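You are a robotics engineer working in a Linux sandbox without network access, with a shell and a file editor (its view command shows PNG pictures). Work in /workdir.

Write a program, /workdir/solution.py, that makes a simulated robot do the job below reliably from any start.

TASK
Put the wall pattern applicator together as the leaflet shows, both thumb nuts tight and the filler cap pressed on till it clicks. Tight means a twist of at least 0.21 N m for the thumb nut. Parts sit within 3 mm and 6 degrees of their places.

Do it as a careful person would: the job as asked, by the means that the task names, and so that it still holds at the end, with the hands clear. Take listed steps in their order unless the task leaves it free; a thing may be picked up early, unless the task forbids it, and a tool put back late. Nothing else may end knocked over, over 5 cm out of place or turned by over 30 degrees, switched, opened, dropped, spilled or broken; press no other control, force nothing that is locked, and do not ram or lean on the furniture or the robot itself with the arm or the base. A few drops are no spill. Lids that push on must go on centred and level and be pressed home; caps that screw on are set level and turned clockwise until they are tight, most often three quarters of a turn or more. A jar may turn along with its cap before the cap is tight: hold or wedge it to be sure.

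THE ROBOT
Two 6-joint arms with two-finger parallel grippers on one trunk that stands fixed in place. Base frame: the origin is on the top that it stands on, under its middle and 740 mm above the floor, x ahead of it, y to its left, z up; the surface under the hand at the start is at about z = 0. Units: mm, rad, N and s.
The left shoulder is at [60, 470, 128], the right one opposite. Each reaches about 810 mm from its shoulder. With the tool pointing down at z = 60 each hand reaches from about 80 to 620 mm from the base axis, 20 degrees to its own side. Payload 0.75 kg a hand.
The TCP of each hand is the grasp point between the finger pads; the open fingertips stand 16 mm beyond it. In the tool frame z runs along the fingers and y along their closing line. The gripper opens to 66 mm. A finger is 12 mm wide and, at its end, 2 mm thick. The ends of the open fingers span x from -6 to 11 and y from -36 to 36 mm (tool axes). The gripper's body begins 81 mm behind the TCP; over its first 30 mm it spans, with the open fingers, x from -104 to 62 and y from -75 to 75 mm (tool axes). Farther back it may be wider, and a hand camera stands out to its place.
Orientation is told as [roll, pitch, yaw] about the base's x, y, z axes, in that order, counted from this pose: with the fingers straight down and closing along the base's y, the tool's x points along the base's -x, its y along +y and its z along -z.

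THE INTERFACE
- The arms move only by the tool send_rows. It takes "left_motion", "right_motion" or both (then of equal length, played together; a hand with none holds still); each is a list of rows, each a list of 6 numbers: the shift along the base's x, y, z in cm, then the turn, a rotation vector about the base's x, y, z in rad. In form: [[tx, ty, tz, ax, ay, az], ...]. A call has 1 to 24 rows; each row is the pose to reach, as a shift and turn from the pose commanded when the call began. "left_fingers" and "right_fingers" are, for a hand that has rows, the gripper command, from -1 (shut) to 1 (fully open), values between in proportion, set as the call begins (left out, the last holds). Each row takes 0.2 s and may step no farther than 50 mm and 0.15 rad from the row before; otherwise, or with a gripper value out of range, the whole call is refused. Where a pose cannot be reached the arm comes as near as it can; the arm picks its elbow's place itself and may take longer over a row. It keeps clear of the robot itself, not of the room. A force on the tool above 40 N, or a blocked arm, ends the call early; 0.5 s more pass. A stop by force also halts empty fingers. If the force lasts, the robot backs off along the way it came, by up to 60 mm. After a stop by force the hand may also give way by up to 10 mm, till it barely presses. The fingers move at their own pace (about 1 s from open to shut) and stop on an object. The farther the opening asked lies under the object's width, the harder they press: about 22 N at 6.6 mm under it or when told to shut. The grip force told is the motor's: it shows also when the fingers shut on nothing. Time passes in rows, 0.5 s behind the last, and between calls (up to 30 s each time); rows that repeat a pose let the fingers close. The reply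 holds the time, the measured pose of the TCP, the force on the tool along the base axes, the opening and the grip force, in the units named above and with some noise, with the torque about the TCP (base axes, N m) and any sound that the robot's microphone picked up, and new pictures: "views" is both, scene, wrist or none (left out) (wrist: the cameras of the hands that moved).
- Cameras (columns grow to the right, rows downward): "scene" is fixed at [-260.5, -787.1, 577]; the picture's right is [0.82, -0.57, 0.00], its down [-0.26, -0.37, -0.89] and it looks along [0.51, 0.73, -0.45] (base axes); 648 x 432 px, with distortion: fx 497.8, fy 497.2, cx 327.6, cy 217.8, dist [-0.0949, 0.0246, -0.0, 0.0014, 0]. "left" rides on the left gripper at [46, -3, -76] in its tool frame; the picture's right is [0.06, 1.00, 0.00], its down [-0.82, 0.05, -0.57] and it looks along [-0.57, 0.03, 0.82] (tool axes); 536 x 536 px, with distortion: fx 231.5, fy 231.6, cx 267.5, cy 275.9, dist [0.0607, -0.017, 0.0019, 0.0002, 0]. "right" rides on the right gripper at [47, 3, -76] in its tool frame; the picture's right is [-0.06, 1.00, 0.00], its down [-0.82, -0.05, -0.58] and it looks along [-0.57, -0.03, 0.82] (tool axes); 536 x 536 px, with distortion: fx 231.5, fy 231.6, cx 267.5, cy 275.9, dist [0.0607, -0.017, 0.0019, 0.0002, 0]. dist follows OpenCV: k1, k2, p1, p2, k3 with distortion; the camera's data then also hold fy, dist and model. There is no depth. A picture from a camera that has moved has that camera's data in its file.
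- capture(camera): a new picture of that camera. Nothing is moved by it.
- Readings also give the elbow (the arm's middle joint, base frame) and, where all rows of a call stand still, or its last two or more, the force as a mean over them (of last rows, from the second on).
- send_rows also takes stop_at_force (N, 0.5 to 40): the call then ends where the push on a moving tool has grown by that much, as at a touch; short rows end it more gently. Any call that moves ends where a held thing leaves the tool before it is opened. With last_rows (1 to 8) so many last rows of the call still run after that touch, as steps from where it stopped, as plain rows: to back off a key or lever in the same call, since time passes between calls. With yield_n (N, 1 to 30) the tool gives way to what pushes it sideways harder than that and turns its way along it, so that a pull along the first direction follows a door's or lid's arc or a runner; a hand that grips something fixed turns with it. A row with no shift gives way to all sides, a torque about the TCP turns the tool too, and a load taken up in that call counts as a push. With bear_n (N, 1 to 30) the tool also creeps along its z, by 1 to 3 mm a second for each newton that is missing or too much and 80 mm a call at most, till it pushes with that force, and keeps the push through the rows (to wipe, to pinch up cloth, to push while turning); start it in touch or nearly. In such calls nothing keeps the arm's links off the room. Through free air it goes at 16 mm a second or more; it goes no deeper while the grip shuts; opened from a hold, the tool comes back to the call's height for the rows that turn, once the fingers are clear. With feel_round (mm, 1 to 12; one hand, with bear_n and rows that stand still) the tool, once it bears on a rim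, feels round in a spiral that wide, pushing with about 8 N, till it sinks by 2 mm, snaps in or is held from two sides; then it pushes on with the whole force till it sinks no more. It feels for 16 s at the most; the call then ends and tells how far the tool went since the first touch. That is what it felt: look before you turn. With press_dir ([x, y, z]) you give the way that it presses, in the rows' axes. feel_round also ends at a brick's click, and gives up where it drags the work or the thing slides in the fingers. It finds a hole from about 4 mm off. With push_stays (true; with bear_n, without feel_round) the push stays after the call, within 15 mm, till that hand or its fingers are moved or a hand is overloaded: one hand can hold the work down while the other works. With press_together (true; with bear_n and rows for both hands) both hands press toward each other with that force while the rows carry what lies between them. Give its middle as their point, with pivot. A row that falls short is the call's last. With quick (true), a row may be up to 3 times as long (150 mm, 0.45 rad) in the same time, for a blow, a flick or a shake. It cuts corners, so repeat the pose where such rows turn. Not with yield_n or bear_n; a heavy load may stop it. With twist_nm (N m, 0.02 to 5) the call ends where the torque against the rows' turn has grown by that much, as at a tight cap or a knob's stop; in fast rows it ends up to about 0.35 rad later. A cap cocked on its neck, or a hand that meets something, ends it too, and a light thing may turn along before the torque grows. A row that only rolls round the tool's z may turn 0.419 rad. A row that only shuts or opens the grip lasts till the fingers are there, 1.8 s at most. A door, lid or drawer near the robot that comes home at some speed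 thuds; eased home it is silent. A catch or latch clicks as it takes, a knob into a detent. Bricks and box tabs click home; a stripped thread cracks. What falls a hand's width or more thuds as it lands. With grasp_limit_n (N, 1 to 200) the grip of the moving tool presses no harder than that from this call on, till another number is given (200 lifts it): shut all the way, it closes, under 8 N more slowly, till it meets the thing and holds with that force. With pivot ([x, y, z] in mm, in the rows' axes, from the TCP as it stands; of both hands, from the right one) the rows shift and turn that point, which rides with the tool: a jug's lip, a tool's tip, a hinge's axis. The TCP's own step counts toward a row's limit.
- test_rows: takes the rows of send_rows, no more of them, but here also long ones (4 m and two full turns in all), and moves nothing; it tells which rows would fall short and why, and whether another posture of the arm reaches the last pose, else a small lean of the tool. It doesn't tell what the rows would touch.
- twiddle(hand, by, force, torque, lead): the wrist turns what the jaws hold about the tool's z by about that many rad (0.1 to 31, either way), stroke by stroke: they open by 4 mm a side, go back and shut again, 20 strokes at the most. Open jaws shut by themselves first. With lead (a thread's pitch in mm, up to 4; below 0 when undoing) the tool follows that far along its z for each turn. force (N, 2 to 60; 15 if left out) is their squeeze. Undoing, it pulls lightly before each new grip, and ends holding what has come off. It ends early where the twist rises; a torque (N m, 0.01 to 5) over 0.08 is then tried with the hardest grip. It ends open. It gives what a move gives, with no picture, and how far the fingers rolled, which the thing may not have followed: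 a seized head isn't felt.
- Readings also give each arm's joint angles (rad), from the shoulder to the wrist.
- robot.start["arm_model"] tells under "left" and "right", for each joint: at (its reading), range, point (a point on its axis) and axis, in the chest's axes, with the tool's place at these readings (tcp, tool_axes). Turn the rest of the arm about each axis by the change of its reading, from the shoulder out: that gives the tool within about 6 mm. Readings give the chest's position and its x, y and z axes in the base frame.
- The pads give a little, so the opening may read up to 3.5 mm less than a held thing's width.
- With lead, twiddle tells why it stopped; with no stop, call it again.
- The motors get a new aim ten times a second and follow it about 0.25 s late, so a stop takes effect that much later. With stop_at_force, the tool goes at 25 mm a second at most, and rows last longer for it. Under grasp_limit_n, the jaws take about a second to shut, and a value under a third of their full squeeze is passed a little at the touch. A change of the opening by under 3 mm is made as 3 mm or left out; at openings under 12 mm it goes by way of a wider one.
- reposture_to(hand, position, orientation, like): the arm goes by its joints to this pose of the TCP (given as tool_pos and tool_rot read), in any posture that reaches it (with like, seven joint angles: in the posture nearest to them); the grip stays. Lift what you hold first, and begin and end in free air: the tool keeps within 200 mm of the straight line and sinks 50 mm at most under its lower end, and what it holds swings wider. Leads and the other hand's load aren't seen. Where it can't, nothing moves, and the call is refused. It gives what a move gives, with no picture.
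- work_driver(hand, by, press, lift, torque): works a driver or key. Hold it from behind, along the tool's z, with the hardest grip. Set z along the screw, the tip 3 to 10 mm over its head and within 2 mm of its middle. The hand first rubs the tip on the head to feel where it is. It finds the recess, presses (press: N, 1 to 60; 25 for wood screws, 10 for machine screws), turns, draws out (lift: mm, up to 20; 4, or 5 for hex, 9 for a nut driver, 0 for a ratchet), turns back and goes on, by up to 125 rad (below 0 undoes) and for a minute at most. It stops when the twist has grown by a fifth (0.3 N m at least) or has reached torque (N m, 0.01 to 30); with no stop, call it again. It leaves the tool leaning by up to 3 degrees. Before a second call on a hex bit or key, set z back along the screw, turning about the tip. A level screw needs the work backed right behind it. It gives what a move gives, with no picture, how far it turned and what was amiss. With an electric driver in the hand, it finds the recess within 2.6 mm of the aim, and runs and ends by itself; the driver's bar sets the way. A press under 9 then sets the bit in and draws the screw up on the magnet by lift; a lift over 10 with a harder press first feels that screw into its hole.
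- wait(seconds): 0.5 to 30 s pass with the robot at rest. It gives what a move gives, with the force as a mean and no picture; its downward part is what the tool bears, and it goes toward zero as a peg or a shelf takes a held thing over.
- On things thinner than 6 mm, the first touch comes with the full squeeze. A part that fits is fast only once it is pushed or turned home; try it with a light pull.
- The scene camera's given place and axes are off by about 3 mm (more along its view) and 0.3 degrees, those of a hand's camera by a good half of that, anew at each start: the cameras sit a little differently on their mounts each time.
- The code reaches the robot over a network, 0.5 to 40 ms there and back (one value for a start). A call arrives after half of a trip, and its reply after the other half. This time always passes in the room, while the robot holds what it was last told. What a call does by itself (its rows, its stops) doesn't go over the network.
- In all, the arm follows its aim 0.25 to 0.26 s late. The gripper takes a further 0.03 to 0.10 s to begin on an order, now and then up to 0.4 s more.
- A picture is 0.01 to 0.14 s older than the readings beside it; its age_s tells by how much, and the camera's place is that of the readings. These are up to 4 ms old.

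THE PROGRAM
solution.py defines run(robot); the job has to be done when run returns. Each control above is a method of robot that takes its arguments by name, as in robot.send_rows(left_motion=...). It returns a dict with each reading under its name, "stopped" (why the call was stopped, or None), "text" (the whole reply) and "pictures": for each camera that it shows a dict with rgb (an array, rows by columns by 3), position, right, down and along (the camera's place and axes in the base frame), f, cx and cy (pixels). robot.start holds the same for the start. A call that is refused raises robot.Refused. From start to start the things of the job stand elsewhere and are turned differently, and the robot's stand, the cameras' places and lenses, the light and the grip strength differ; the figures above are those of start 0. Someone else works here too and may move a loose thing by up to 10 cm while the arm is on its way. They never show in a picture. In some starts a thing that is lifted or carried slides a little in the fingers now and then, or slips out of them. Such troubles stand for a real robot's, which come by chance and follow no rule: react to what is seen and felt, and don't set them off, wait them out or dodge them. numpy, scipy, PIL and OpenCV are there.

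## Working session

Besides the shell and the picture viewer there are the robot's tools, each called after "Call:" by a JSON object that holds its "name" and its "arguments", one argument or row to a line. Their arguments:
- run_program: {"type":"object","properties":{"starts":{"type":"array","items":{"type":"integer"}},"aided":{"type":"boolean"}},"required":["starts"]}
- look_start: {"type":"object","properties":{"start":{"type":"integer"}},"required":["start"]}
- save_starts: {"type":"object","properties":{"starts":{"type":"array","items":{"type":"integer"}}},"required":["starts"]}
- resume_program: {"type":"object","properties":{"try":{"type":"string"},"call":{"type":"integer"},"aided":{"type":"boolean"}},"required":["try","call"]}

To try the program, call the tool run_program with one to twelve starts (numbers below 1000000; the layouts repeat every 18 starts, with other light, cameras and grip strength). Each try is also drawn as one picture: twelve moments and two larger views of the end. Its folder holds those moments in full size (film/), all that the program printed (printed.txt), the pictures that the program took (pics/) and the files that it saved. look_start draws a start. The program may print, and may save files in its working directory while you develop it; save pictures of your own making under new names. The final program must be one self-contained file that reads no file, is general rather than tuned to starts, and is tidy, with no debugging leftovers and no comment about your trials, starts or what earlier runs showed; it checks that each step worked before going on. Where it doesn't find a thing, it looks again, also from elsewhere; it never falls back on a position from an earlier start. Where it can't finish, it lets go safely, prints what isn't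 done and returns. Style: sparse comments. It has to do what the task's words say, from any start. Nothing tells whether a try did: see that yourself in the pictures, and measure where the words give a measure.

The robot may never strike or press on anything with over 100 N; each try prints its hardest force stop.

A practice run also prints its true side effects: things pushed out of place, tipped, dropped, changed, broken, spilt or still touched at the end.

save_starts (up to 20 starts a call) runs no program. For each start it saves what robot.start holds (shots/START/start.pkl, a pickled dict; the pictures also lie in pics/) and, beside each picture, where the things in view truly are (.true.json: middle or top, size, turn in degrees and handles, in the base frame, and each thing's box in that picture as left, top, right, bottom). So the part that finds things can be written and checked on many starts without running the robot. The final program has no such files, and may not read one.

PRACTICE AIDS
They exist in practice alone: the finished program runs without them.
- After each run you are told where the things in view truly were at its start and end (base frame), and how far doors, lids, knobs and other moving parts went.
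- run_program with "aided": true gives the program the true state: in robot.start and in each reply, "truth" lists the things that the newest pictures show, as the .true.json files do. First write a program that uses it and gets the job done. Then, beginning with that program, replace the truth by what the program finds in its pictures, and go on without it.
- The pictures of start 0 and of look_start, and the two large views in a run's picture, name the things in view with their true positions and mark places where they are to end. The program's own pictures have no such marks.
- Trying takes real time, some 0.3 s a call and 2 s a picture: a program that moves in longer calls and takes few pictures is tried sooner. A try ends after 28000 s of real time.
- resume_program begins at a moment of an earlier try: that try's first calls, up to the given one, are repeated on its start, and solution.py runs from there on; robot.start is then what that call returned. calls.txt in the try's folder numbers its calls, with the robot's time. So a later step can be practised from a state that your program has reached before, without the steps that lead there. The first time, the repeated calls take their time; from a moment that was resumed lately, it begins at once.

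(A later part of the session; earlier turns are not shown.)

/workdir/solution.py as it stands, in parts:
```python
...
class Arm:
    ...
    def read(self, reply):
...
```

```bash
cd /workdir && wc runs/051_start5015/log.txt; cut -c1-220 runs/051_start5015/log.txt | head -150
```

```text
 102 1327 7459 runs/051_start5015/log.txt
0 STEP 5 bearing block t 825.50
7 found bearing block 0.71 [ 306.11 -348.89   16.98] [0.01 1.   0.  ] None
7 plan bearing block False right [ 0.73  0.01 -0.68] 4.66 [260. -40.   0.] [0. 0. 1.]
12 pick bearing block score 0.70/253 [  1.89  18.02  26.35  64.74  67.37 -69.25]
12 last [0.8  0.61] [ 0.1 -0.1  0. ] [ 319.55 -349.58   35.02] None
12 plan bearing block False right [-0.7   0.07 -0.71] 5.59 [ 128.74 -166.5     7.  ] [0. 1. 0.]
17 pick bearing block score 0.57/142 [ -7.08  -3.47  31.21 -70.02  73.68 -65.57]
17 last [0.59 0.56] [-0.02  0.02  0.02] [ 328.31 -353.4     4.24] None
17 plan bearing block False right [ 0.68  0.   -0.73] 4.95 [260. -40.   0.] [0. 0. 1.]
23 pick bearing block score 0.67/252 [  0.71  41.42  19.07  50.63  52.92 -76.31]
23 last [0.61 0.73] [-0.06  0.01  0.24] [ 309.44 -350.52   45.7 ] None
23 plan bearing block False right [-0.71 -0.39 -0.59] 5.38 [ 128.74 -166.5     7.  ] [ 0. -1.  0.]
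29 pick bearing block score 0.52/144 [ 34.89  -2.9   30.28 -50.53 -52.94  76.17]
29 last [0.41 0.58] [-0.04 -0.01  0.06] [ 329.47 -353.5     4.35] None
29 TROUBLE bearing block it is not where it was
79 found bearing block 0.71 [315.33  20.11  70.62] [0.02 0.33 0.94] None
79 plan bearing block True right [-0.02  0.33 -0.94] 0.28 [211.71  24.11  44.  ] [0. 0. 1.]
84 pick bearing block score 0.87/154 [  0.36  -6.02 -11.57 -19.39  -0.4    1.58]
84 last [0.83 0.89] [-0.   -0.02  0.03] [316.39  22.55  45.45] None
84 TROUBLE bearing block it is not where it was
96 found bearing block 0.72 [ 223.03 -476.82    6.98] [ 0.  1. -0.] None
96 plan bearing block True right [ 0.5   0.   -0.87]
101 pick bearing block score 0.52/278 [ 7.8  -0.63 21.26 51.68 86.29 78.72]
101 last [0.4  0.71] [-0.01 -0.33 -0.05] [ 231.05 -468.77    6.35] None
101 TROUBLE bearing block it is not where it was
114 found bearing block 0.69 [ 334.52 -517.27    9.99] [-1. -0.  0.] None
114 plan bearing block True right [-0.  0. -1.]
119 pick bearing block score 0.54/276 [ -3.07  30.19  20.1  141.82 -19.52  19.43]
119 last [0.85 0.3 ] [ 0.34 -0.03 -0.05] [ 357.69 -496.67   13.03] None
119 TROUBLE bearing block it is not where it was
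128 found bearing block 0.72 [ 205.46 -333.01   22.98] [ 0.    0.01 -1.  ] None
128 plan bearing block False right [ 0.73  0.   -0.69] 4.70 [307. -80.   7.] [0. 1. 0.]
133 pick bearing block score 0.65/182 [-1.15  6.46  3.66 -0.01  0.02  1.26]
133 last [0.76 0.51] [0.08 0.1  0.07] [ 207.69 -326.93   32.38] None
133 plan bearing block False right [ 0.76  0.01 -0.65] 4.25 [307. -80.   7.] [0. 1. 0.]
141 down -0.06 1.69 36.00
142 gripped 0.00 0.00 [ 0.36 -0.52  1.    0.    0.   -0.  ] [0.2 0.2 1.6]
143 TROUBLE bearing block the grip missed
193 found bearing block 0.61 [315.44  20.77  71.15] [0.01 0.35 0.94] None
193 plan bearing block True right [ 0.01 -0.35 -0.94] 0.28 [211.71  24.11  44.  ] [0. 0. 1.]
198 pick bearing block score 0.75/152 [ -1.47  -6.54 -10.95 -20.42   0.77  -0.53]
198 last [0.76 0.76] [0.07 0.01 0.05] [314.35  23.02  46.41] None
198 TROUBLE bearing block it is not where it was
249 found bearing block 0.72 [315.33  18.63  72.15] [-0.01  0.77 -0.64] None
249 plan bearing block False left [-0.34  0.01 -0.94] 2.64 [133. 140.   7.] [0. 1. 0.]
254 pick bearing block score 0.83/132 [   1.09  -19.23   33.   -126.6    -0.8     2.05]
254 last [0.81 1.  ] [-0.01 -0.12  0.06] [314.66  21.75  44.57] None
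254 TROUBLE bearing block it is not where it was
308 found bearing block 0.65 [311.57  13.33  72.85] [-0.25 -0.48 -0.84] None
308 plan bearing block False left [-0.39 -0.25 -0.88] 3.96 [108.74 146.5    7.  ] [ 0. -1.  0.]
313 pick bearing block score 0.59/215 [ -4.33 -15.91  26.95 100.58  64.12  98.07]
313 last [0.63 0.68] [-0.02 -0.12 -0.02] [303.45  33.13  69.97] None
313 TROUBLE bearing block it is not where it was
325 found bearing block 0.69 [ 304.83 -348.76   16.99] [ 0.01  1.   -0.  ] None
325 plan bearing block False right [ 0.73  0.01 -0.68] 4.38 [120. 140.   0.] [0. 0. 1.]
330 pick bearing block score 0.72/253 [  1.72  19.9   27.46  64.63  67.36 -68.79]
330 last [0.82 0.63] [-0.06 -0.03  0.02] [ 319.34 -349.75   36.89] None
330 plan bearing block False right [ 0.69 -0.07 -0.72] 4.65 [320. -93.   7.] [0. 1. 0.]
335 pick bearing block score 0.65/248 [ 17.01  -2.16  17.62  14.11 -92.51 -16.61]
335 last [0.57 0.82] [-0.08  0.   -0.01] [ 303.56 -348.01   18.11] None
335 plan bearing block False right [ 0.65 -0.28 -0.71] 2.65 [120. 140.   0.] [0. 0. 1.]
340 pick bearing block score 0.80/118 [ 19.62  -1.18  -0.25  14.34   0.67 178.9 ]
340 last [0.71 0.97] [-0.04 -0.01  0.01] [ 304.5  -354.94   -0.27] None
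340 TROUBLE bearing block there is no way to hold it
350 found bearing block 0.75 [ 298.82 -347.08   16.99] [ 0.01  1.   -0.  ] None
350 plan bearing block False right [ 0.73  0.01 -0.68] 4.98 [120. 140.   0.] [0. 0. 1.]
355 pick bearing block score 0.65/181 [  1.66  12.21  17.98  74.84  76.85 -61.83]
355 last [0.69 0.58] [-0.09 -0.04  0.04] [ 304.01 -346.38   29.2 ] None
355 plan bearing block False right [-0.69 -0.17 -0.71] 5.76 [ 128.74 -166.5     7.  ] [0. 1. 0.]
360 pick bearing block score 0.49/178 [-29.39  -2.01  18.97 -59.88  63.53 -71.54]
360 last [0.49 0.49] [ 0.03 -0.   -0.02] [ 329.03 -352.2     5.5 ] None
360 TROUBLE bearing block it is not where it was
412 found bearing block 0.50 [315.5   18.15  72.44] [-0.    0.76 -0.65] None
412 plan bearing block False right [-0.05 -0.   -1.  ] 4.04 [320. -93.   7.] [0. 1. 0.]
417 pick bearing block score 0.86/174 [   0.55  -16.81   35.99 -131.93    1.22    0.68]
417 last [0.88 0.98] [ 0.06 -0.05  0.26] [315.14  24.8   44.75] None
417 TROUBLE bearing block it is not where it was
468 found bearing block 0.50 [315.48  20.26  71.11] [0.03 0.33 0.94] None
468 plan bearing block False left [-0.35  0.33 -0.88] 1.61 [160. -40.   0.] [0. 0. 1.]
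472 pick bearing block score 0.84/185 [ -0.97  -6.11 -12.37 -19.55   1.06   0.7 ]
472 last [0.93 0.85] [ 0.03 -0.07  0.02] [315.32  22.96  45.14] None
472 TROUBLE bearing block it is not where it was
524 found bearing block 0.74 [259.3   14.37  71.59] [-0.62  0.49 -0.61] None
524 plan bearing block False left [ 0.52 -0.62 -0.58] 4.07 [113.5  111.26   7.  ] [0. 1. 0.]
529 pick bearing block score 0.56/254 [  2.38  10.29  28.96   1.07 -81.59 -50.85]
529 last [0.42 0.68] [0.02 0.01 0.08] [269.08  29.58  65.3 ] None
529 TROUBLE bearing block it is not where it was
582 found bearing block 0.70 [205.69 237.78  72.44] [0.82 0.06 0.57] None
582 plan bearing block False left [ 0.57 -0.06 -0.82] 1.40 [160. -40.   0.] [0. 0. 1.]
586 pick bearing block score 0.86/133 [-25.04  -1.67   3.19  -0.69  55.27   6.38]
586 last [0.86 0.86] [ 0.07  0.02 -0.08] [211.92 237.31  46.22] None
586 TROUBLE bearing block it is not where it was
639 found bearing block 0.47 [262.14  29.63  72.97] [ 0. -0.  1.] None
639 plan bearing block True left [-0. -0. -1.] 0.22 [211.71  24.11  44.  ] [0. 0. 1.]
643 pick bearing block score 0.92/111 [  0.62  -6.17 -14.34  -0.06  -0.    -2.75]
643 last [0.96 0.86] [-0.06 -0.05  0.02] [263.11  23.39  45.66] None
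643 TROUBLE bearing block it is not where it was
697 found bearing block 0.66 [264.66  19.95  73.94] [-0.12 -0.66 -0.74] None
697 plan bearing block False left [-0.21 -0.12 -0.97] 3.03 [108.74 146.5    7.  ] [ 0. -1.  0.]
702 pick bearing block score 0.86/135 [  1.67  17.74  36.45 135.87   2.72  -8.1 ]
702 last [0.74 0.97] [-0.1  -0.08  0.11] [262.72  22.15  44.64] None
702 TROUBLE bearing block it is not where it was
```

View /workdir/runs/051_start5015/film.png

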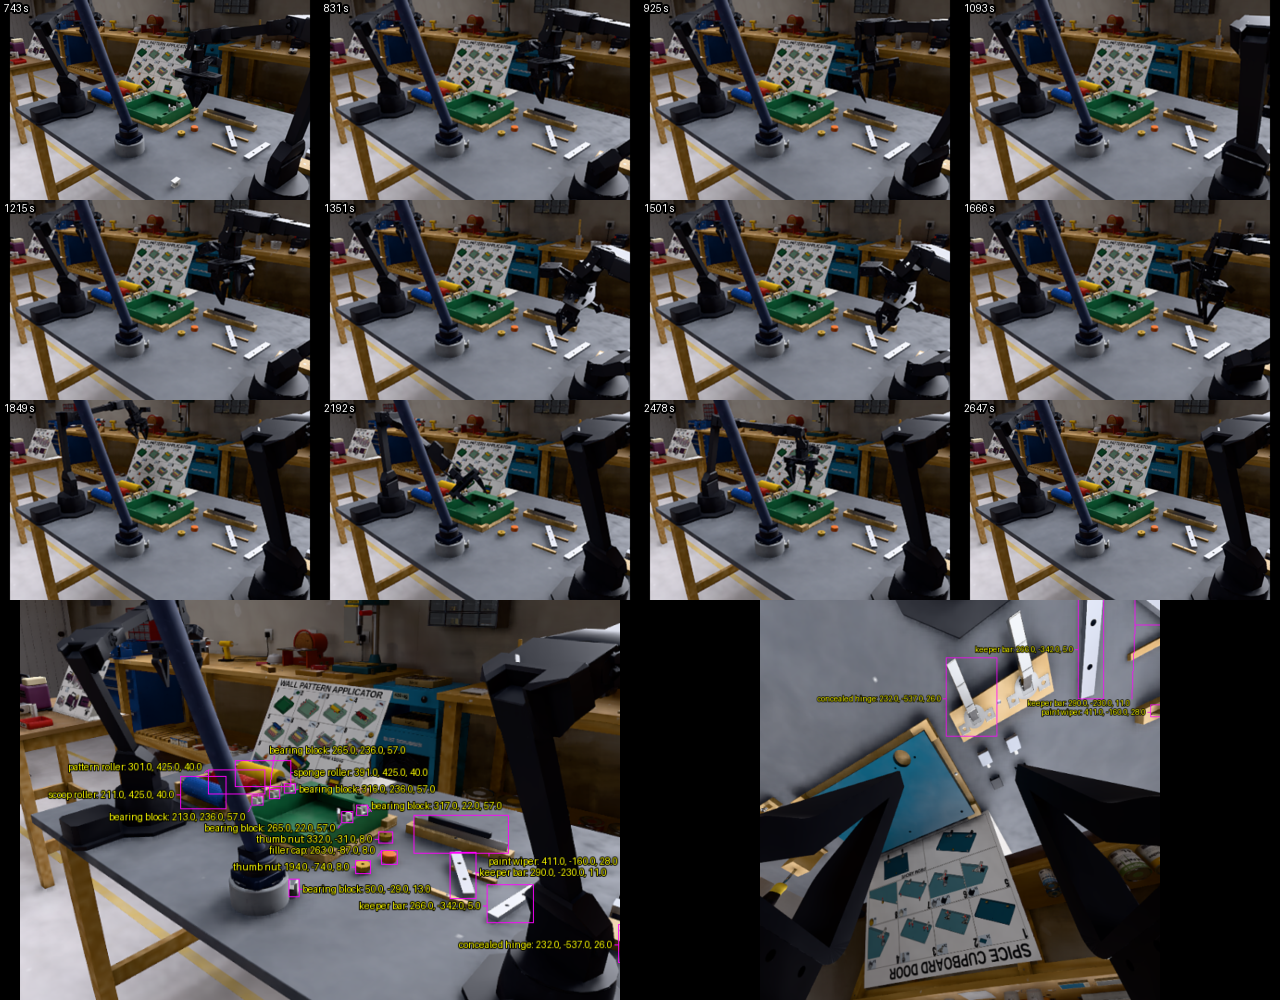

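```bash
cd /workdir; ls p; wc -l p/*; grep -n "def " p/*.py | cut -c1-140 | sed -n 1,200p
```

```text
0_base.py
1_arm.py
2_view.py
3_parts.py
4_calib.py
5_plan.py
6_find.py
7_job.py
7_job2.py
8_run.py
   142 p/0_base.py
   225 p/1_arm.py
   347 p/2_view.py
   112 p/3_parts.py
    99 p/4_calib.py
   218 p/5_plan.py
   187 p/6_find.py
   426 p/7_job.py
   474 p/7_job2.py
    17 p/8_run.py
  2247 total
p/0_base.py:30:def shift(x=0.0, y=0.0, z=0.0):
p/0_base.py:36:def turn(vector):
p/0_base.py:42:def exp(d):
p/0_base.py:48:def log(M):
p/0_base.py:52:def inv(M):
p/0_base.py:59:def apply(M, points):
p/0_base.py:63:def placed(M, point):
p/0_base.py:70:def apart(A, B):
p/0_base.py:89:def shoulder(side):
p/0_base.py:93:def forward(side, q):
p/0_base.py:100:def inverse(side, M):
p/0_base.py:114:def levers(q):
p/0_base.py:121:def sound(side, q):
p/0_base.py:127:def ordinary(side, q):
p/0_base.py:133:def sag(q):
p/0_base.py:139:def friction(q):
p/1_arm.py:8:def way_out(tool):
p/1_arm.py:19:    def __init__(self, robot, side):
p/1_arm.py:31:    def read(self, reply):
p/1_arm.py:46:    def tool(self, q=None, fix=None):
p/1_arm.py:51:    def solve(self, M, slack=0.0):
p/1_arm.py:59:    def reaches(self, M, slack=0.0):
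p/1_arm.py:63:    def aim(self):
p/1_arm.py:67:    def send(self, poses, opening=None, **options):
p/1_arm.py:89:    def rebase(self):
p/1_arm.py:93:    def play(self, aims, **options):
p/1_arm.py:104:    def relax(self, **options):
p/1_arm.py:107:    def follow(self, path, **options):
p/1_arm.py:123:    def paced(self, way, step):
p/1_arm.py:133:    def straight(self, start, goal, step=30):
p/1_arm.py:137:        def way(t):
p/1_arm.py:144:    def line(self, goal, step=30, **options):
p/1_arm.py:147:    def arc(self, start, goal):
p/1_arm.py:150:    def swing(self, q, **options):
p/1_arm.py:153:    def reposture(self, q):
p/1_arm.py:164:    def step(self, shifts, twist=(0, 0, 0), **options):
p/1_arm.py:169:    def slide(self, move, **options):
p/1_arm.py:173:    def meets(self, way=Z):
p/1_arm.py:177:    def lower(self, distance):
p/1_arm.py:184:    def align(self, goal, at=(0, 0, 0), within=0.5, angle=0.02, tries=6):
p/1_arm.py:200:    def withdraw(self, distance, way=None):
p/1_arm.py:205:    def roll(self, angle, pace, **options):
p/1_arm.py:210:    def tighten(self, torque):
p/1_arm.py:216:    def spring(self, at, force):
p/1_arm.py:221:    def grip(self, opening, **options):
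p/1_arm.py:224:    def look(self):
p/2_view.py:5:def hull(corners):
p/2_view.py:11:def cuboid(low, high):
p/2_view.py:15:def moved(solids, M):
p/2_view.py:20:def hidden(solids, eye, points, grow):
p/2_view.py:31:def clearance(solids, points):
p/2_view.py:38:    def __init__(self, spacing):
p/2_view.py:43:    def edges(self, points, tangents):
p/2_view.py:47:    def line(self, a, b, spacing=None):
p/2_view.py:54:    def outline(self, corners, spacing=None):
p/2_view.py:58:    def rectangle(self, x0, x1, y0, y1, z, spacing=None):
p/2_view.py:61:    def circle(self, centre, radius, n, axis=2):
p/2_view.py:66:    def box(self, low, high, drawn=False, grain=5):
p/2_view.py:78:    def barrel(self, foot, radius, length, n=0, axis=2):
p/2_view.py:92:    def middle(self):
p/2_view.py:96:    def radius(self):
p/2_view.py:99:    def seen_from(self, eye):
p/2_view.py:132:def finger_solids(width):
p/2_view.py:137:def finger_corners(width):
p/2_view.py:142:def finger_shape(width):
p/2_view.py:159:def camera_pose(picture):
p/2_view.py:169:    def __init__(self, arm, picture):
p/2_view.py:177:    def update(self):
p/2_view.py:182:    def pixels(self, points):
p/2_view.py:192:    def ground(self, pixels, z):
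p/2_view.py:200:    def image(self):
p/2_view.py:204:    def free(self):
p/2_view.py:214:    def sample(self, layer, pixels):
p/2_view.py:218:    def shows(self, points):
p/2_view.py:223:    def contrast(self):
p/2_view.py:234:    def tints(self):
p/2_view.py:251:    def tints_at(self, pixels):
p/2_view.py:258:def trace(view, shape, M, blinds=None):
p/2_view.py:272:def match(view, pixels, normals, reach):
p/2_view.py:292:def fit(shape, M, views, doubt, reaches=(4, 3, 2, 1.5), blinds=(), axes=None):
p/2_view.py:322:def search(shape, guesses, views, reach, step, best=3, slack=0):
p/2_view.py:345:def best_fit(shape, guesses, views, doubt, **options):
p/3_parts.py:11:def frame_shape():
p/3_parts.py:40:def block_shape():
p/3_parts.py:56:def roller_shape(radius, end):
p/3_parts.py:69:def wiper_shape():
p/3_parts.py:76:def stand_shape(full):
p/3_parts.py:85:def bar_shape():
p/3_parts.py:93:def nut_shape():
p/3_parts.py:102:def cap_shape():
p/4_calib.py:5:def heading(arm, point):
p/4_calib.py:10:def outward(azimuth, tilt=0.0, lean=0.0, spin=0.0):
p/4_calib.py:15:def around_shoulder(arm, azimuth, radius, z, tilt=0):
p/4_calib.py:21:def viewpoint(arm, point, distance, tilt=0, lean=0, spin=0):
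p/4_calib.py:31:def find_mount(arm, views):
p/4_calib.py:43:def frame_outline(views):
p/4_calib.py:60:def sight_frame(view, guesses, wide):
p/4_calib.py:80:def calibrate(arms, frame):
p/4_calib.py:84:    def pose(x):
p/4_calib.py:87:    def misfit(x):
p/5_plan.py:13:def holds(centre, width, spins, reach, tilts=UPRIGHT, leans=(0,), ahead=2.0, cost=0.0):
p/5_plan.py:23:    def __init__(self, name, shape, patch, turns=((0, 0, 0),), propped=(), lifts=(0,), twins=HALVES, grips=(),
p/5_plan.py:37:    def settled(self, angles):
p/5_plan.py:40:    def grounded(self, M):
p/5_plan.py:45:    def stances(self):
p/5_plan.py:55:def roller(name, tint, radius, end):
p/5_plan.py:87:    def __init__(self, kind, pose=None):
p/5_plan.py:93:    def middle(self):
p/5_plan.py:97:    def foot(self):
p/5_plan.py:102:    def crosswise(self):
p/5_plan.py:113:    def meets(self, other):
p/5_plan.py:117:    def could_rest(self, work, sunk=8):
p/5_plan.py:119:        def gaps(things, points):
p/5_plan.py:133:def surroundings():
p/5_plan.py:144:def trunk(margin):
p/5_plan.py:153:def body():
p/5_plan.py:161:def guard():
p/5_plan.py:169:def hand():
p/5_plan.py:182:def room(tool, opening, things, table=0.0):
p/5_plan.py:197:def passable(tool, opening, things, table, least):
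p/5_plan.py:201:def table_under(part, pose):
p/5_plan.py:206:def workable(tool):
p/5_plan.py:210:def strain(arm, tool):
p/6_find.py:11:    def __init__(self, views, frame, centre=(360, 0), reach=640):
p/6_find.py:17:    def layer(self, tint, z):
p/6_find.py:33:    def covered(self, things, z, margin=0):
p/6_find.py:44:    def peaks(self, patch, lift, count, things):
p/6_find.py:64:    def clutter(self, things):
p/6_find.py:80:def evidence(found):
p/6_find.py:85:def nearest(shape, M, views, blinds):
p/6_find.py:89:    def worth(view):
p/6_find.py:95:def recognise(kind, guesses, views, blinds):
p/6_find.py:109:def candidates(kind, count, overview, lifts, things, blinds):
p/6_find.py:119:def tumbled(kind, M, centre):
p/6_find.py:129:def tinted(kind, M, views, blinds):
p/6_find.py:137:def askew(kind, places, views, blinds):
p/6_find.py:150:def measure(part, views, blinds):
p/6_find.py:157:    def fitted(M, tilts=(0.005, 0.005), reaches=(4, 3, 2, 1.5)):
p/6_find.py:160:    def explained(found):
p/7_job.py:21:def rest_pose(arm):
p/7_job.py:25:def misfits(kind):
p/7_job.py:33:    def __init__(self, robot):
p/7_job.py:42:    def known(self, *but):
p/7_job.py:45:    def holder(self, part):
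p/7_job.py:49:    def work(self, *but):
p/7_job.py:53:    def things(self, *but):
p/7_job.py:56:    def blinds(self, *but):
p/7_job.py:63:    def survey(self, arm):
p/7_job.py:71:    def prepare(self):
p/7_job.py:110:    def take_stock(self, overview):
p/7_job.py:120:    def proposals(self, parts, overview, lifts, berths=()):
p/7_job.py:134:    def assign(self, missing, found, least):
p/7_job.py:146:    def spot(self, part, overview, least):
p/7_job.py:152:        def far(pose):
p/7_job.py:155:        def rated(merit, pose, sunk=8):
p/7_job.py:182:    def seek(self, part):
p/7_job.py:206:    def aloft(self, arm, tool, height):
p/7_job.py:218:    def gap(self, arm, tool, things):
p/7_job.py:227:    def route(self, arm, goal):
p/7_job.py:232:        def clear(path, *ends):
p/7_job.py:236:        def straight(a, b):
p/7_job.py:263:    def park(self, arm):
p/7_job.py:268:    def travel(self, arm, goal, **options):
p/7_job.py:278:    def effort(self, arm, tool):
p/7_job.py:285:    def moves(self, choice, ends):
p/7_job.py:292:    def roomy(self, part, move, seated=False):
p/7_job.py:298:    def takes(self, part):
p/7_job.py:306:    def straight_in(self, part, takes, puts, limit):
p/7_job.py:319:    def some(self, part, moves, count, seated=False):
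p/7_job.py:322:    def places(self, part, rest):
p/7_job.py:336:    def relay(self, part, takes, puts):
p/7_job.py:338:        def usable(hold, M):
p/7_job.py:342:        def landed(move):
p/7_job.py:370:    def meeting(self, part, takes, puts):
p/7_job.py:391:    def snatch(self, part):
p/7_job.py:400:    def plan(self, part, puts, relays):
p/7_job.py:417:    def overlook(self, part):
p/7_job2.py:4:    def sight(self, arm, part, tool):
p/7_job2.py:11:        def masked(M):
p/7_job2.py:44:    def doubt(self, part):
p/7_job2.py:48:    def descend(self, arm, tool, above, opening, firmly):
p/7_job2.py:52:        def lag():
p/7_job2.py:66:    def pick(self, arm, part, hold, offered=False, anyhow=False):
p/7_job2.py:96:    def see_load(self, arm, view):
p/7_job2.py:120:    def see_frame(self, view):
p/7_job2.py:126:    def release(self, arm, gap):
p/7_job2.py:133:    def let_down(self, arm, ground):
p/7_job2.py:146:    def put_down(self, arm, pose):
p/7_job2.py:155:    def hand_over(self, giver, pose, taker, hold):
p/7_job2.py:179:    def fetch(self, part, seat):
p/7_job2.py:217:    def line_up(self, arm, seat):
p/7_job2.py:231:    def witness(self, arm, frame):
p/7_job2.py:254:    def insert(self, arm, seat):
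p/7_job2.py:258:        def entered():
p/7_job2.py:285:    def rub(self, arm, goal, sway):
p/7_job2.py:293:    def sink(self, arm, goal):
p/7_job2.py:296:        def height():
p/7_job2.py:311:    def screw_down(self, arm, seat, goal):
p/7_job2.py:337:    def regrip(self, arm, nut, seat, goal, wrist, within):
p/7_job2.py:360:    def press_home(self, arm, cap, seat):
```

```bash
cd /workdir && cmp solution.py final_v5.py && python3 -c "import ast;ast.parse(open('solution.py').read())"; grep -n "open(\|truth\|pickle\|imwrite\|print(" solution.py
```

```text
2172:                print(f"Trying the {kind.name} again: {trouble}")
2215:        print(f"Stopped: {trouble}. Not done:", ", ".join(kind.name for kind, _ in STEPS[done:]))
```

Call:
{"name": "run_program", "arguments": {
  "starts": [6009,6010,6011,6012,6013,6014,6015,6016,6017,6018],
  "aided": false
}}

```text
start 6009: the program ran to its end; ended at 1390 s after 728 calls; force stops 0; side effects: none; picture: runs/052_start6009/film.png
truly, at the start (base frame, mm): bearing block middle [554.0, -106.0, 13.0], turned -49.0 degrees; bearing block middle [142.0, 112.0, 13.0], turned 179.0 degrees; bearing block middle [391.0, -207.0, 13.0], turned 109.0 degrees; bearing block middle [378.0, -453.0, 13.0], turned -135.0 degrees; bearing block middle [328.0, -90.0, 13.0], turned -56.0 degrees; bearing block middle [454.0, -68.0, 13.0], turned 44.0 degrees; pattern roller middle [350.0, 375.0, 40.0], turned -90.0 degrees; sponge roller middle [440.0, 375.0, 40.0], turned -90.0 degrees; scoop roller middle [260.0, 375.0, 40.0], turned -90.0 degrees; keeper bar middle [381.0, -395.0, 5.0], turned 78.0 degrees; keeper bar middle [143.0, -325.0, 5.0], turned -134.0 degrees; paint wiper middle [461.0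, -210.0, 28.0], turned -90.0 degrees; thumb nut middle [105.0, 12.0, 8.0], turned 90.0 degrees; thumb nut middle [260.0, -83.0, 8.0], turned -172.0 degrees; filler cap middle [383.0, -151.0, 8.0], turned -28.0 degrees; applicator frame middle [387.0, 80.0, 48.0], turned -90.0 degrees
truly, at the end (base frame, mm): bearing block middle [315.0, -27.0, 57.0], turned -90.0 degrees; bearing block middle [367.0, 186.0, 57.0], turned -90.0 degrees; bearing block middle [315.0, 186.0, 57.0], turned 90.0 degrees; bearing block middle [263.0, 186.0, 57.0], turned 90.0 degrees; pattern roller middle [263.0, 80.0, 61.0], turned -90.0 degrees; sponge roller middle [315.0, 79.0, 61.0], turned -90.0 degrees; scoop roller middle [367.0, 79.0, 61.0], turned -90.0 degrees; keeper bar middle [316.0, -27.0, 75.0], turned 90.0 degrees; keeper bar middle [315.0, 186.0, 75.0], turned -90.0 degrees; paint wiper middle [402.0, 79.0, 63.0], turned -90.0 degrees; thumb nut middle [289.0, 187.0, 88.0], turned -33.0 degrees; thumb nut middle [289.0, -27.0, 88.0], turned 164.0 degrees; filler cap middle [435.0, 30.0, 64.0], turned -48.0 degrees; concealed hinge middle [283.0, -587.0, 26.0], turned -90.0 degrees; concealed hinge middle [283.0, -493.0, 26.0], turned -90.0 degrees; hinge damper middle [400.0, -540.0, 11.0], turned -90.0 degrees

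start 6010: the program ran to its end; ended at 1730 s after 851 calls; force stops 0; side effects: none; picture: runs/052_start6010/film.png
truly, at the start (base frame, mm): bearing block middle [299.0, 8.0, 13.0], turned 150.0 degrees; bearing block middle [168.0, 60.0, 13.0], turned -117.0 degrees; bearing block middle [157.0, 230.0, 13.0], turned 78.0 degrees; bearing block middle [413.0, 2.0, 13.0], turned -68.0 degrees; bearing block middle [593.0, -30.0, 13.0], turned -84.0 degrees; pattern roller middle [350.0, 475.0, 40.0], turned -90.0 degrees; sponge roller middle [440.0, 475.0, 40.0], turned -90.0 degrees; scoop roller middle [260.0, 475.0, 40.0], turned -90.0 degrees; keeper bar middle [311.0, -165.0, 13.0], turned 94.0 degrees; keeper bar middle [308.0, -237.0, 13.0], turned -87.0 degrees; paint wiper middle [225.0, -301.0, 5.0], turned 180.0 degrees; thumb nut middle [363.0, -82.0, 8.0], turned 166.0 degrees; thumb nut middle [177.0, 6.0, 8.0], turned -46.0 degrees; filler cap middle [681.0, 34.0, 8.0], turned 28.0 degrees; applicator frame middle [387.0, 180.0, 48.0], turned -90.0 degrees; concealed hinge middle [283.0, -393.0, 26.0], turned -90.0 degrees
truly, at the end (base frame, mm): bearing block middle [263.0, 288.0, 57.0], turned -90.0 degrees; bearing block middle [315.0, 288.0, 57.0], turned -90.0 degrees; bearing block middle [367.0, 287.0, 57.0], turned 90.0 degrees; bearing block middle [367.0, 73.0, 57.0], turned 90.0 degrees; pattern roller middle [263.0, 180.0, 61.0], turned 89.0 degrees; sponge roller middle [314.0, 181.0, 61.0], turned 90.0 degrees; scoop roller middle [367.0, 179.0, 61.0], turned -90.0 degrees; keeper bar middle [314.0, 287.0, 75.0], turned -90.0 degrees; keeper bar middle [314.0, 73.0, 75.0], turned 90.0 degrees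; paint wiper middle [400.0, 181.0, 63.0], turned 90.0 degrees; thumb nut middle [288.0, 73.0, 88.0], turned 119.0 degrees; thumb nut middle [289.0, 287.0, 88.0], turned -42.0 degrees; filler cap middle [435.0, 130.0, 64.0], turned 60.0 degrees; concealed hinge middle [283.0, -487.0, 26.0], turned -90.0 degrees; concealed hinge middle [283.0, -393.0, 26.0], turned -90.0 degrees; hinge damper middle [400.0, -500.0, 11.0], turned -90.0 degrees
Trying the bearing block again: the grip missed
Trying the sponge roller again: it slipped out of the fingers

start 6011: the program ran to its end; ended at 1385 s after 714 calls; force stops 0; side effects: none; picture: runs/052_start6011/film.png
truly, at the start (base frame, mm): bearing block middle [183.0, -193.0, 13.0], turned -128.0 degrees; bearing block middle [522.0, -330.0, 13.0], turned -152.0 degrees; bearing block middle [341.0, -231.0, 13.0], turned 67.0 degrees; bearing block middle [551.0, -271.0, 13.0], turned 150.0 degrees; bearing block middle [148.0, -70.0, 13.0], turned 20.0 degrees; bearing block middle [324.0, -492.0, 13.0], turned 148.0 degrees; pattern roller middle [351.0, 275.0, 40.0], turned -90.0 degrees; sponge roller middle [441.0, 275.0, 40.0], turned -90.0 degrees; scoop roller middle [261.0, 275.0, 40.0], turned -90.0 degrees; keeper bar middle [110.0, -269.0, 5.0], turned 26.0 degrees; keeper bar middle [280.0, -363.0, 12.0], turned -73.0 degrees; paint wiper middle [461.0, -310.0, 28.0], turned -90.0 degrees; thumb nut middle [603.0, -245.0, 8.0], turned 30.0 degrees; thumb nut middle [618.0, -175.0, 8.0], turned 65.0 degrees; filler cap middle [158.0, -141.0, 8.0], turned 146.0 degrees; applicator frame middle [387.0, -20.0, 48.0], turned -90.0 degrees
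truly, at the end (base frame, mm): pattern roller middle [263.0, -21.0, 61.0], turned -90.0 degrees; sponge roller middle [314.0, -20.0, 61.0], turned -90.0 degrees; scoop roller middle [366.0, -21.0, 61.0], turned -90.0 degrees; keeper bar middle [315.0, 86.0, 75.0], turned 90.0 degrees; keeper bar middle [315.0, -127.0, 75.0], turned -90.0 degrees; paint wiper middle [401.0, -21.0, 63.0], turned -90.0 degrees; thumb nut middle [288.0, -128.0, 88.0], turned 63.0 degrees; thumb nut middle [288.0, 86.0, 88.0], turned 123.0 degrees; filler cap middle [434.0, -71.0, 64.0], turned 55.0 degrees; concealed hinge middle [282.0, -593.0, 26.0], turned -90.0 degrees; concealed hinge middle [282.0, -687.0, 26.0], turned -90.0 degrees; hinge damper middle [400.0, -640.0, 11.0], turned -90.0 degrees; hinge damper middle [400.0, -700.0, 11.0], turned -90.0 degrees; arm cover middle [465.0, -640.0, 7.0], turned -90.0 degrees; arm cover middle [465.0, -700.0, 7.0], turned -90.0 degrees

start 6012: the program ran to its end; ended at 1393 s after 719 calls; force stops 0; side effects: none; picture: runs/052_start6012/film.png
truly, at the start (base frame, mm): bearing block middle [219.0, -263.0, 13.0], turned 48.0 degrees; bearing block middle [549.0, -219.0, 13.0], turned -92.0 degrees; bearing block middle [115.0, -191.0, 13.0], turned -117.0 degrees; bearing block middle [62.0, -175.0, 13.0], turned -22.0 degrees; bearing block middle [322.0, -322.0, 13.0], turned -143.0 degrees; bearing block middle [384.0, -96.0, 13.0], turned -116.0 degrees; pattern roller middle [350.0, 375.0, 40.0], turned -90.0 degrees; sponge roller middle [440.0, 375.0, 40.0], turned -90.0 degrees; scoop roller middle [260.0, 375.0, 40.0], turned -90.0 degrees; keeper bar middle [436.0, -403.0, 5.0],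 turned 70.0 degrees; keeper bar middle [299.0, -157.0, 5.0], turned -165.0 degrees; paint wiper middle [461.0, -210.0, 28.0], turned -90.0 degrees; thumb nut middle [610.0, -179.0, 8.0], turned 58.0 degrees; thumb nut middle [135.0, 62.0, 8.0], turned 88.0 degrees; filler cap middle [584.0, -38.0, 8.0], turned -50.0 degrees; applicator frame middle [387.0, 80.0, 48.0], turned -90.0 degrees
truly, at the end (base frame, mm): bearing block middle [366.0, -27.0, 57.0], turned -90.0 degrees; bearing block middle [262.0, -27.0, 57.0], turned -90.0 degrees; pattern roller middle [263.0, 80.0, 61.0], turned -90.0 degrees; sponge roller middle [315.0, 80.0, 61.0], turned -91.0 degrees; scoop roller middle [366.0, 79.0, 61.0], turned -90.0 degrees; keeper bar middle [315.0, -27.0, 75.0], turned 90.0 degrees; keeper bar middle [316.0, 187.0, 75.0], turned -90.0 degrees; paint wiper middle [401.0, 79.0, 63.0], turned -90.0 degrees; thumb nut middle [288.0, -27.0, 88.0], turned 54.0 degrees; thumb nut middle [289.0, 187.0, 88.0], turned 86.0 degrees; filler cap middle [435.0, 30.0, 64.0], turned 9.0 degrees; concealed hinge middle [283.0, -587.0, 26.0], turned -90.0 degrees; concealed hinge middle [283.0, -493.0, 26.0], turned -90.0 degrees; hinge damper middle [400.0, -540.0, 11.0], turned -90.0 degrees; hinge damper middle [400.0, -600.0, 11.0], turned -90.0 degrees; arm cover middle [465.0, -540.0, 7.0], turned -90.0 degrees

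start 6013: the program ran to its end; ended at 1448 s after 753 calls; force stops 0; side effects: none; picture: runs/052_start6013/film.png
truly, at the start (base frame, mm): bearing block middle [313.0, -227.0, 13.0], turned -23.0 degrees; bearing block middle [357.0, -192.0, 13.0], turned -46.0 degrees; bearing block middle [397.0, -317.0, 13.0], turned 131.0 degrees; bearing block middle [161.0, -12.0, 13.0], turned -98.0 degrees; bearing block middle [196.0, -126.0, 13.0], turned -136.0 degrees; bearing block middle [414.0, -453.0, 13.0], turned -17.0 degrees; pattern roller middle [351.0, 325.0, 40.0], turned -90.0 degrees; sponge roller middle [441.0, 325.0, 40.0], turned -90.0 degrees; scoop roller middle [261.0, 325.0, 40.0], turned -90.0 degrees; keeper bar middle [136.0, -228.0, 5.0], turned 97.0 degrees; keeper bar middle [205.0, -403.0, 5.0], turned -110.0 degrees; paint wiper middle [563.0, -281.0, 5.0], turned -135.0 degrees; thumb nut middle [181.0, -322.0, 8.0], turned -124.0 degrees; thumb nut middle [519.0, -135.0, 8.0], turned 17.0 degrees; filler cap middle [151.0, -76.0, 8.0], turned -43.0 degrees; applicator frame middle [387.0, 30.0, 48.0], turned -90.0 degrees
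truly, at the end (base frame, mm): bearing block middle [366.0, -78.0, 57.0], turned -89.0 degrees; bearing block middle [263.0, 136.0, 57.0], turned 90.0 degrees; bearing block middle [314.0, -78.0, 57.0], turned 90.0 degrees; bearing block middle [263.0, -78.0, 57.0], turned -90.0 degrees; pattern roller middle [263.0, 30.0, 61.0], turned -90.0 degrees; sponge roller middle [314.0, 29.0, 61.0], turned -90.0 degrees; scoop roller middle [366.0, 29.0, 61.0], turned 90.0 degrees; keeper bar middle [314.0, 137.0, 75.0], turned -89.0 degrees; keeper bar middle [315.0, -78.0, 75.0], turned -90.0 degrees; paint wiper middle [400.0, 30.0, 63.0], turned -90.0 degrees; thumb nut middle [289.0, -77.0, 88.0], turned 167.0 degrees; thumb nut middle [289.0, 137.0, 88.0], turned 90.0 degrees; filler cap middle [435.0, -21.0, 64.0], turned -93.0 degrees; concealed hinge middle [282.0, -543.0, 26.0], turned -90.0 degrees; concealed hinge middle [282.0, -637.0, 26.0], turned -90.0 degrees; hinge damper middle [400.0, -590.0, 11.0], turned -90.0 degrees
Trying the bearing block again: it is not where it was

start 6014: the program ran to its end; ended at 1307 s after 675 calls; force stops 0; side effects: none; picture: runs/052_start6014/film.png
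truly, at the start (base frame, mm): bearing block middle [410.0, -193.0, 13.0], turned -118.0 degrees; bearing block middle [159.0, 9.0, 13.0], turned 16.0 degrees; bearing block middle [127.0, -95.0, 13.0], turned 21.0 degrees; bearing block middle [147.0, -199.0, 13.0], turned -17.0 degrees; bearing block middle [207.0, -182.0, 13.0], turned -113.0 degrees; bearing block middle [294.0, -359.0, 13.0], turned 128.0 degrees; pattern roller middle [351.0, 275.0, 40.0], turned -90.0 degrees; sponge roller middle [441.0, 275.0, 40.0], turned -90.0 degrees; scoop roller middle [261.0, 275.0, 40.0], turned -90.0 degrees; keeper bar middle [176.0, -285.0, 5.0], turned 94.0 degrees; keeper bar middle [384.0, -491.0, 5.0], turned 80.0 degrees; paint wiper middle [461.0, -310.0, 28.0], turned -90.0 degrees; thumb nut middle [374.0, -307.0, 8.0], turned 30.0 degrees; thumb nut middle [400.0, -249.0, 8.0], turned 137.0 degrees; filler cap middle [520.0, -393.0, 8.0], turned 30.0 degrees; applicator frame middle [387.0, -20.0, 48.0], turned -90.0 degrees
truly, at the end (base frame, mm): bearing block middle [367.0, 87.0, 57.0], turned 90.0 degrees; bearing block middle [263.0, 87.0, 57.0], turned 90.0 degrees; pattern roller middle [263.0, -20.0, 61.0], turned -90.0 degrees; sponge roller middle [316.0, -20.0, 61.0], turned -90.0 degrees; scoop roller middle [366.0, -19.0, 61.0], turned -90.0 degrees; keeper bar middle [315.0, 87.0, 75.0], turned -89.0 degrees; keeper bar middle [315.0, -127.0, 75.0], turned 91.0 degrees; paint wiper middle [400.0, -20.0, 63.0], turned -90.0 degrees; thumb nut middle [289.0, -126.0, 88.0], turned -23.0 degrees; thumb nut middle [289.0, 88.0, 88.0], turned 170.0 degrees; concealed hinge middle [282.0, -593.0, 26.0], turned -90.0 degrees; concealed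 hinge middle [282.0, -687.0, 26.0], turned -90.0 degrees; hinge damper middle [400.0, -640.0, 11.0], turned -90.0 degrees; hinge damper middle [400.0, -700.0, 11.0], turned -90.0 degrees; arm cover middle [465.0, -640.0, 7.0], turned -90.0 degrees; arm cover middle [465.0, -700.0, 7.0], turned -90.0 degrees

start 6015: the program ran to its end; ended at 1669 s after 839 calls; force stops 0; side effects: none; picture: runs/052_start6015/film.png
truly, at the start (base frame, mm): bearing block middle [357.0, -97.0, 13.0], turned 49.0 degrees; bearing block middle [136.0, -375.0, 13.0], turned -124.0 degrees; bearing block middle [361.0, -305.0, 13.0], turned 160.0 degrees; bearing block middle [23.0, -191.0, 13.0], turned 79.0 degrees; bearing block middle [151.0, -208.0, 13.0], turned -150.0 degrees; bearing block middle [329.0, -153.0, 13.0], turned 160.0 degrees; pattern roller middle [300.0, 375.0, 40.0], turned -90.0 degrees; sponge roller middle [390.0, 375.0, 40.0], turned -90.0 degrees; scoop roller middle [210.0, 375.0, 40.0], turned -90.0 degrees; keeper bar middle [253.0, -294.0, 13.0], turned -86.0 degrees; keeper bar middle [262.0, -142.0, 5.0], turned -154.0 degrees; paint wiper middle [519.0, -100.0, 5.0], turned -86.0 degrees; thumb nut middle [341.0, -209.0, 8.0], turned 22.0 degrees; thumb nut middle [29.0, -107.0, 8.0], turned -104.0 degrees; filler cap middle [100.0, -321.0, 8.0], turned -66.0 degrees; applicator frame middle [337.0, 80.0, 48.0], turned -90.0 degrees
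truly, at the end (base frame, mm): bearing block middle [213.0, -27.0, 57.0], turned 90.0 degrees; bearing block middle [317.0, -27.0, 57.0], turned 90.0 degrees; bearing block middle [265.0, -27.0, 57.0], turned -90.0 degrees; bearing block middle [213.0, 187.0, 57.0], turned -90.0 degrees; pattern roller middle [212.0, 81.0, 61.0], turned -90.0 degrees; sponge roller middle [264.0, 81.0, 61.0], turned -90.0 degrees; scoop roller middle [316.0, 79.0, 61.0], turned -90.0 degrees; keeper bar middle [265.0, -26.0, 75.0], turned -90.0 degrees; keeper bar middle [264.0, 187.0, 75.0], turned 91.0 degrees; paint wiper middle [350.0, 80.0, 63.0], turned -90.0 degrees; thumb nut middle [239.0, -27.0, 88.0], turned 24.0 degrees; thumb nut middle [239.0, 187.0, 88.0], turned -113.0 degrees; filler cap middle [385.0, 30.0, 64.0], turned 152.0 degrees; concealed hinge middle [233.0, -587.0, 26.0], turned -90.0 degrees; concealed hinge middle [233.0, -493.0, 26.0], turned -90.0 degrees; hinge damper middle [350.0, -540.0, 11.0], turned -90.0 degrees
Trying the pattern roller again: it slipped out of the fingers
Trying the scoop roller again: it slipped out of the fingers
Trying the keeper bar again: it slipped out of the fingers

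start 6016: the program ran to its end; ended at 1478 s after 753 calls; force stops 0; side effects: none; picture: runs/052_start6016/film.png
truly, at the start (base frame, mm): bearing block middle [289.0, -99.0, 13.0], turned 119.0 degrees; bearing block middle [361.0, -121.0, 13.0], turned -175.0 degrees; bearing block middle [162.0, 13.0, 13.0], turned -80.0 degrees; bearing block middle [216.0, -251.0, 13.0], turned 21.0 degrees; bearing block middle [117.0, 16.0, 13.0], turned 84.0 degrees; bearing block middle [88.0, -214.0, 13.0], turned -49.0 degrees; pattern roller middle [351.0, 375.0, 40.0], turned -90.0 degrees; sponge roller middle [441.0, 375.0, 40.0], turned -90.0 degrees; scoop roller middle [261.0, 375.0, 40.0], turned -90.0 degrees; keeper bar middle [364.0, -269.0, 13.0], turned -70.0 degrees; keeper bar middle [268.0, -387.0, 5.0], turned -75.0 degrees; paint wiper middle [461.0, -210.0, 28.0], turned -90.0 degrees; thumb nut middle [189.0, -125.0, 8.0], turned 104.0 degrees; thumb nut middle [524.0, -278.0, 8.0], turned 178.0 degrees; filler cap middle [624.0, -49.0, 8.0], turned -54.0 degrees; applicator frame middle [387.0, 80.0, 48.0], turned -90.0 degrees
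truly, at the end (base frame, mm): bearing block middle [263.0, 187.0, 57.0], turned -90.0 degrees; bearing block middle [366.0, -27.0, 57.0], turned 90.0 degrees; bearing block middle [367.0, 187.0, 57.0], turned -90.0 degrees; bearing block middle [316.0, 187.0, 57.0], turned 90.0 degrees; pattern roller middle [263.0, 80.0, 61.0], turned -90.0 degrees; sponge roller middle [316.0, 80.0, 61.0], turned -90.0 degrees; scoop roller middle [366.0, 79.0, 61.0], turned -90.0 degrees; keeper bar middle [315.0, 187.0, 75.0], turned 90.0 degrees; keeper bar middle [315.0, -27.0, 75.0], turned -90.0 degrees; paint wiper middle [401.0, 80.0, 63.0], turned -90.0 degrees; thumb nut middle [289.0, 187.0, 88.0], turned 93.0 degrees; filler cap middle [435.0, 29.0, 64.0], turned 26.0 degrees; concealed hinge middle [282.0, -587.0, 26.0], turned -90.0 degrees; concealed hinge middle [282.0, -493.0, 26.0], turned -90.0 degrees; hinge damper middle [400.0, -540.0, 11.0], turned -90.0 degrees; hinge damper middle [400.0, -600.0, 11.0], turned -90.0 degrees
Trying the keeper bar again: it slipped out of the fingers

start 6017: the program ran to its end; ended at 1944 s after 991 calls; force stops 0; side effects: none; picture: runs/052_start6017/film.png
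truly, at the start (base frame, mm): bearing block middle [291.0, -213.0, 13.0], turned 69.0 degrees; bearing block middle [504.0, -349.0, 13.0], turned 93.0 degrees; bearing block middle [409.0, -108.0, 13.0], turned -55.0 degrees; bearing block middle [99.0, 36.0, 13.0], turned -20.0 degrees; bearing block middle [520.0, -79.0, 13.0], turned 94.0 degrees; bearing block middle [416.0, -231.0, 13.0], turned -9.0 degrees; pattern roller middle [351.0, 375.0, 40.0], turned -90.0 degrees; sponge roller middle [441.0, 375.0, 40.0], turned -90.0 degrees; scoop roller middle [261.0, 375.0, 40.0], turned -90.0 degrees; keeper bar middle [102.0, -193.0, 5.0], turned 160.0 degrees; keeper bar middle [347.0, -337.0, 9.0], turned 9.0 degrees; paint wiper middle [461.0, -210.0, 28.0], turned -90.0 degrees; thumb nut middle [349.0, -95.0, 8.0], turned -47.0 degrees; thumb nut middle [193.0, -308.0, 8.0], turned -124.0 degrees; filler cap middle [270.0, -107.0, 8.0], turned 139.0 degrees; applicator frame middle [387.0, 80.0, 48.0], turned -90.0 degrees
truly, at the end (base frame, mm): bearing block middle [367.0, -26.0, 57.0], turned 90.0 degrees; bearing block middle [264.0, -27.0, 57.0], turned 90.0 degrees; bearing block middle [264.0, 188.0, 57.0], turned -90.0 degrees; bearing block middle [315.0, -27.0, 57.0], turned -90.0 degrees; pattern roller middle [263.0, 81.0, 61.0], turned -90.0 degrees; sponge roller middle [315.0, 80.0, 61.0], turned -90.0 degrees; scoop roller middle [367.0, 80.0, 61.0], turned -90.0 degrees; keeper bar middle [315.0, 187.0, 75.0], turned -90.0 degrees; keeper bar middle [316.0, -26.0, 75.0], turned -89.0 degrees; paint wiper middle [401.0, 80.0, 63.0], turned 90.0 degrees; thumb nut middle [290.0, 188.0, 88.0], turned 14.0 degrees; thumb nut middle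 [290.0, -26.0, 88.0], turned 170.0 degrees; filler cap middle [436.0, 31.0, 64.0], turned 178.0 degrees; concealed hinge middle [282.0, -587.0, 26.0], turned -90.0 degrees; concealed hinge middle [282.0, -493.0, 26.0], turned -90.0 degrees; hinge damper middle [400.0, -540.0, 11.0], turned -90.0 degrees
Trying the bearing block again: it is not where it was
Trying the wiper again: it is not all the way down
Trying the wiper again: it is not where it was
Trying the keeper bar again: the fingers do not get down to it
Trying the keeper bar again: the fingers do not get down to it
Trying the keeper bar again: the fingers do not get down to it
Trying the keeper bar again: the fingers do not get down to it

start 6018: the program ran to its end; ended at 1451 s after 736 calls; force stops 0; side effects: none; picture: runs/052_start6018/film.png
truly, at the start (base frame, mm): bearing block middle [184.0, -252.0, 13.0], turned 96.0 degrees; bearing block middle [231.0, -229.0, 13.0], turned 175.0 degrees; bearing block middle [143.0, -278.0, 13.0], turned 14.0 degrees; bearing block middle [323.0, -238.0, 13.0], turned -48.0 degrees; bearing block middle [223.0, -271.0, 13.0], turned 42.0 degrees; bearing block middle [475.0, -139.0, 13.0], turned 113.0 degrees; pattern roller middle [300.0, 325.0, 40.0], turned -90.0 degrees; sponge roller middle [390.0, 325.0, 40.0], turned -90.0 degrees; scoop roller middle [210.0, 325.0, 40.0], turned -90.0 degrees; keeper bar middle [72.0, -205.0, 5.0], turned 72.0 degrees; paint wiper middle [578.0, -166.0, 5.0], turned 103.0 degrees; thumb nut middle [332.0, -172.0, 8.0], turned -57.0 degrees; thumb nut middle [365.0, -440.0, 8.0], turned 163.0 degrees; filler cap middle [111.0, -9.0, 8.0], turned 16.0 degrees; applicator frame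 middle [337.0, 30.0, 48.0], turned -90.0 degrees; applicator leaflet middle [563.0, 342.0, 133.0], turned -92.0 degrees
truly, at the end (base frame, mm): bearing block middle [213.0, 138.0, 57.0], turned -91.0 degrees; bearing block middle [212.0, -77.0, 57.0], turned -90.0 degrees; bearing block middle [316.0, -77.0, 57.0], turned -90.0 degrees; bearing block middle [264.0, -77.0, 57.0], turned -90.0 degrees; pattern roller middle [212.0, 31.0, 61.0], turned -90.0 degrees; sponge roller middle [264.0, 30.0, 61.0], turned -90.0 degrees; scoop roller middle [316.0, 29.0, 61.0], turned -90.0 degrees; keeper bar middle [266.0, 137.0, 75.0], turned -91.0 degrees; keeper bar middle [264.0, -77.0, 75.0], turned -90.0 degrees; paint wiper middle [352.0, 30.0, 63.0], turned 90.0 degrees; thumb nut middle [239.0, 137.0, 88.0], turned 55.0 degrees; thumb nut middle [238.0, -77.0, 88.0], turned -124.0 degrees; filler cap middle [385.0, -20.0, 64.0], turned -104.0 degrees; concealed hinge middle [233.0, -543.0, 26.0], turned -90.0 degrees; concealed hinge middle [233.0, -637.0, 26.0], turned -90.0 degrees; hinge damper middle [350.0, -590.0, 11.0], turned -90.0 degrees
```

```bash
cd /workdir; cat pm.py; cat mont.py; for s in 6011 6014 6016 6017; do ls runs/052_start$s/pics | grep png | tail -8 | tr '\n' ' '; echo; ls runs/052_start$s/film | tr '\n' ' '; echo; done
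```

```text
"""python3 pm.py run start cols scale n..  -> v/a.png montage of the program's pictures"""
import sys,glob,subprocess
run,start,cols,scale,*ns=sys.argv[1:]
fs=[glob.glob(f'runs/{run}_start{start}/pics/{int(n):03d}_*.png')[0] for n in ns]
subprocess.run(['python3','mont.py','v/a.png',cols,scale,*fs])
import sys,cv2,numpy as np
def mont(files,out,cols=3,scale=1.0,labels=None):
    ims=[cv2.imread(f) if isinstance(f,str) else f for f in files]
    h=max(i.shape[0] for i in ims); w=max(i.shape[1] for i in ims)
    rows=(len(ims)+cols-1)//cols
    M=np.zeros((rows*h,cols*w,3),np.uint8)
    for k,i in enumerate(ims):
        i=i.copy()
        lab=labels[k] if labels else (files[k][-28:] if isinstance(files[k],str) else str(k))
        cv2.putText(i,lab,(3,14),0,0.45,(0,255,255),1)
        M[(k//cols)*h:(k//cols)*h+i.shape[0],(k%cols)*w:(k%cols)*w+i.shape[1]]=i
    if scale!=1: M=cv2.resize(M,None,fx=scale,fy=scale,interpolation=cv2.INTER_AREA if scale<1 else cv2.INTER_CUBIC)
    cv2.imwrite(out,M)
if __name__=='__main__':
    mont(sys.argv[4:],sys.argv[1],int(sys.argv[2]),float(sys.argv[3]))
647_right.png 659_right.png 722_right.png 724_right.png 726_right.png 738_right.png 752_right.png 767_right.png 
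00_0s.png 01_39s.png 02_84s.png 03_162s.png 04_232s.png 05_325s.png 06_497s.png 07_684s.png 08_889s.png 09_1042s.png 10_1219s.png 11_1385s.png 
620_right.png 632_right.png 683_right.png 685_right.png 687_right.png 698_right.png 712_right.png 726_right.png 
00_0s.png 01_39s.png 02_84s.png 03_163s.png 04_234s.png 05_336s.png 06_418s.png 07_579s.png 08_794s.png 09_982s.png 10_1148s.png 11_1307s.png 
685_right.png 697_right.png 757_right.png 759_right.png 761_right.png 777_right.png 791_right.png 806_right.png 
00_0s.png 01_43s.png 02_92s.png 03_171s.png 04_244s.png 05_339s.png 06_526s.png 07_723s.png 08_943s.png 09_1103s.png 10_1294s.png 11_1478s.png 
841_right.png 855_left.png 857_left.png 869_left.png 925_left.png 928_right.png 930_right.png 942_right.png 
00_0s.png 01_54s.png 02_100s.png 03_203s.png 04_285s.png 05_462s.png 06_634s.png 07_923s.png 08_1093s.png 09_1350s.png 10_1579s.png 11_1944s.png 
```

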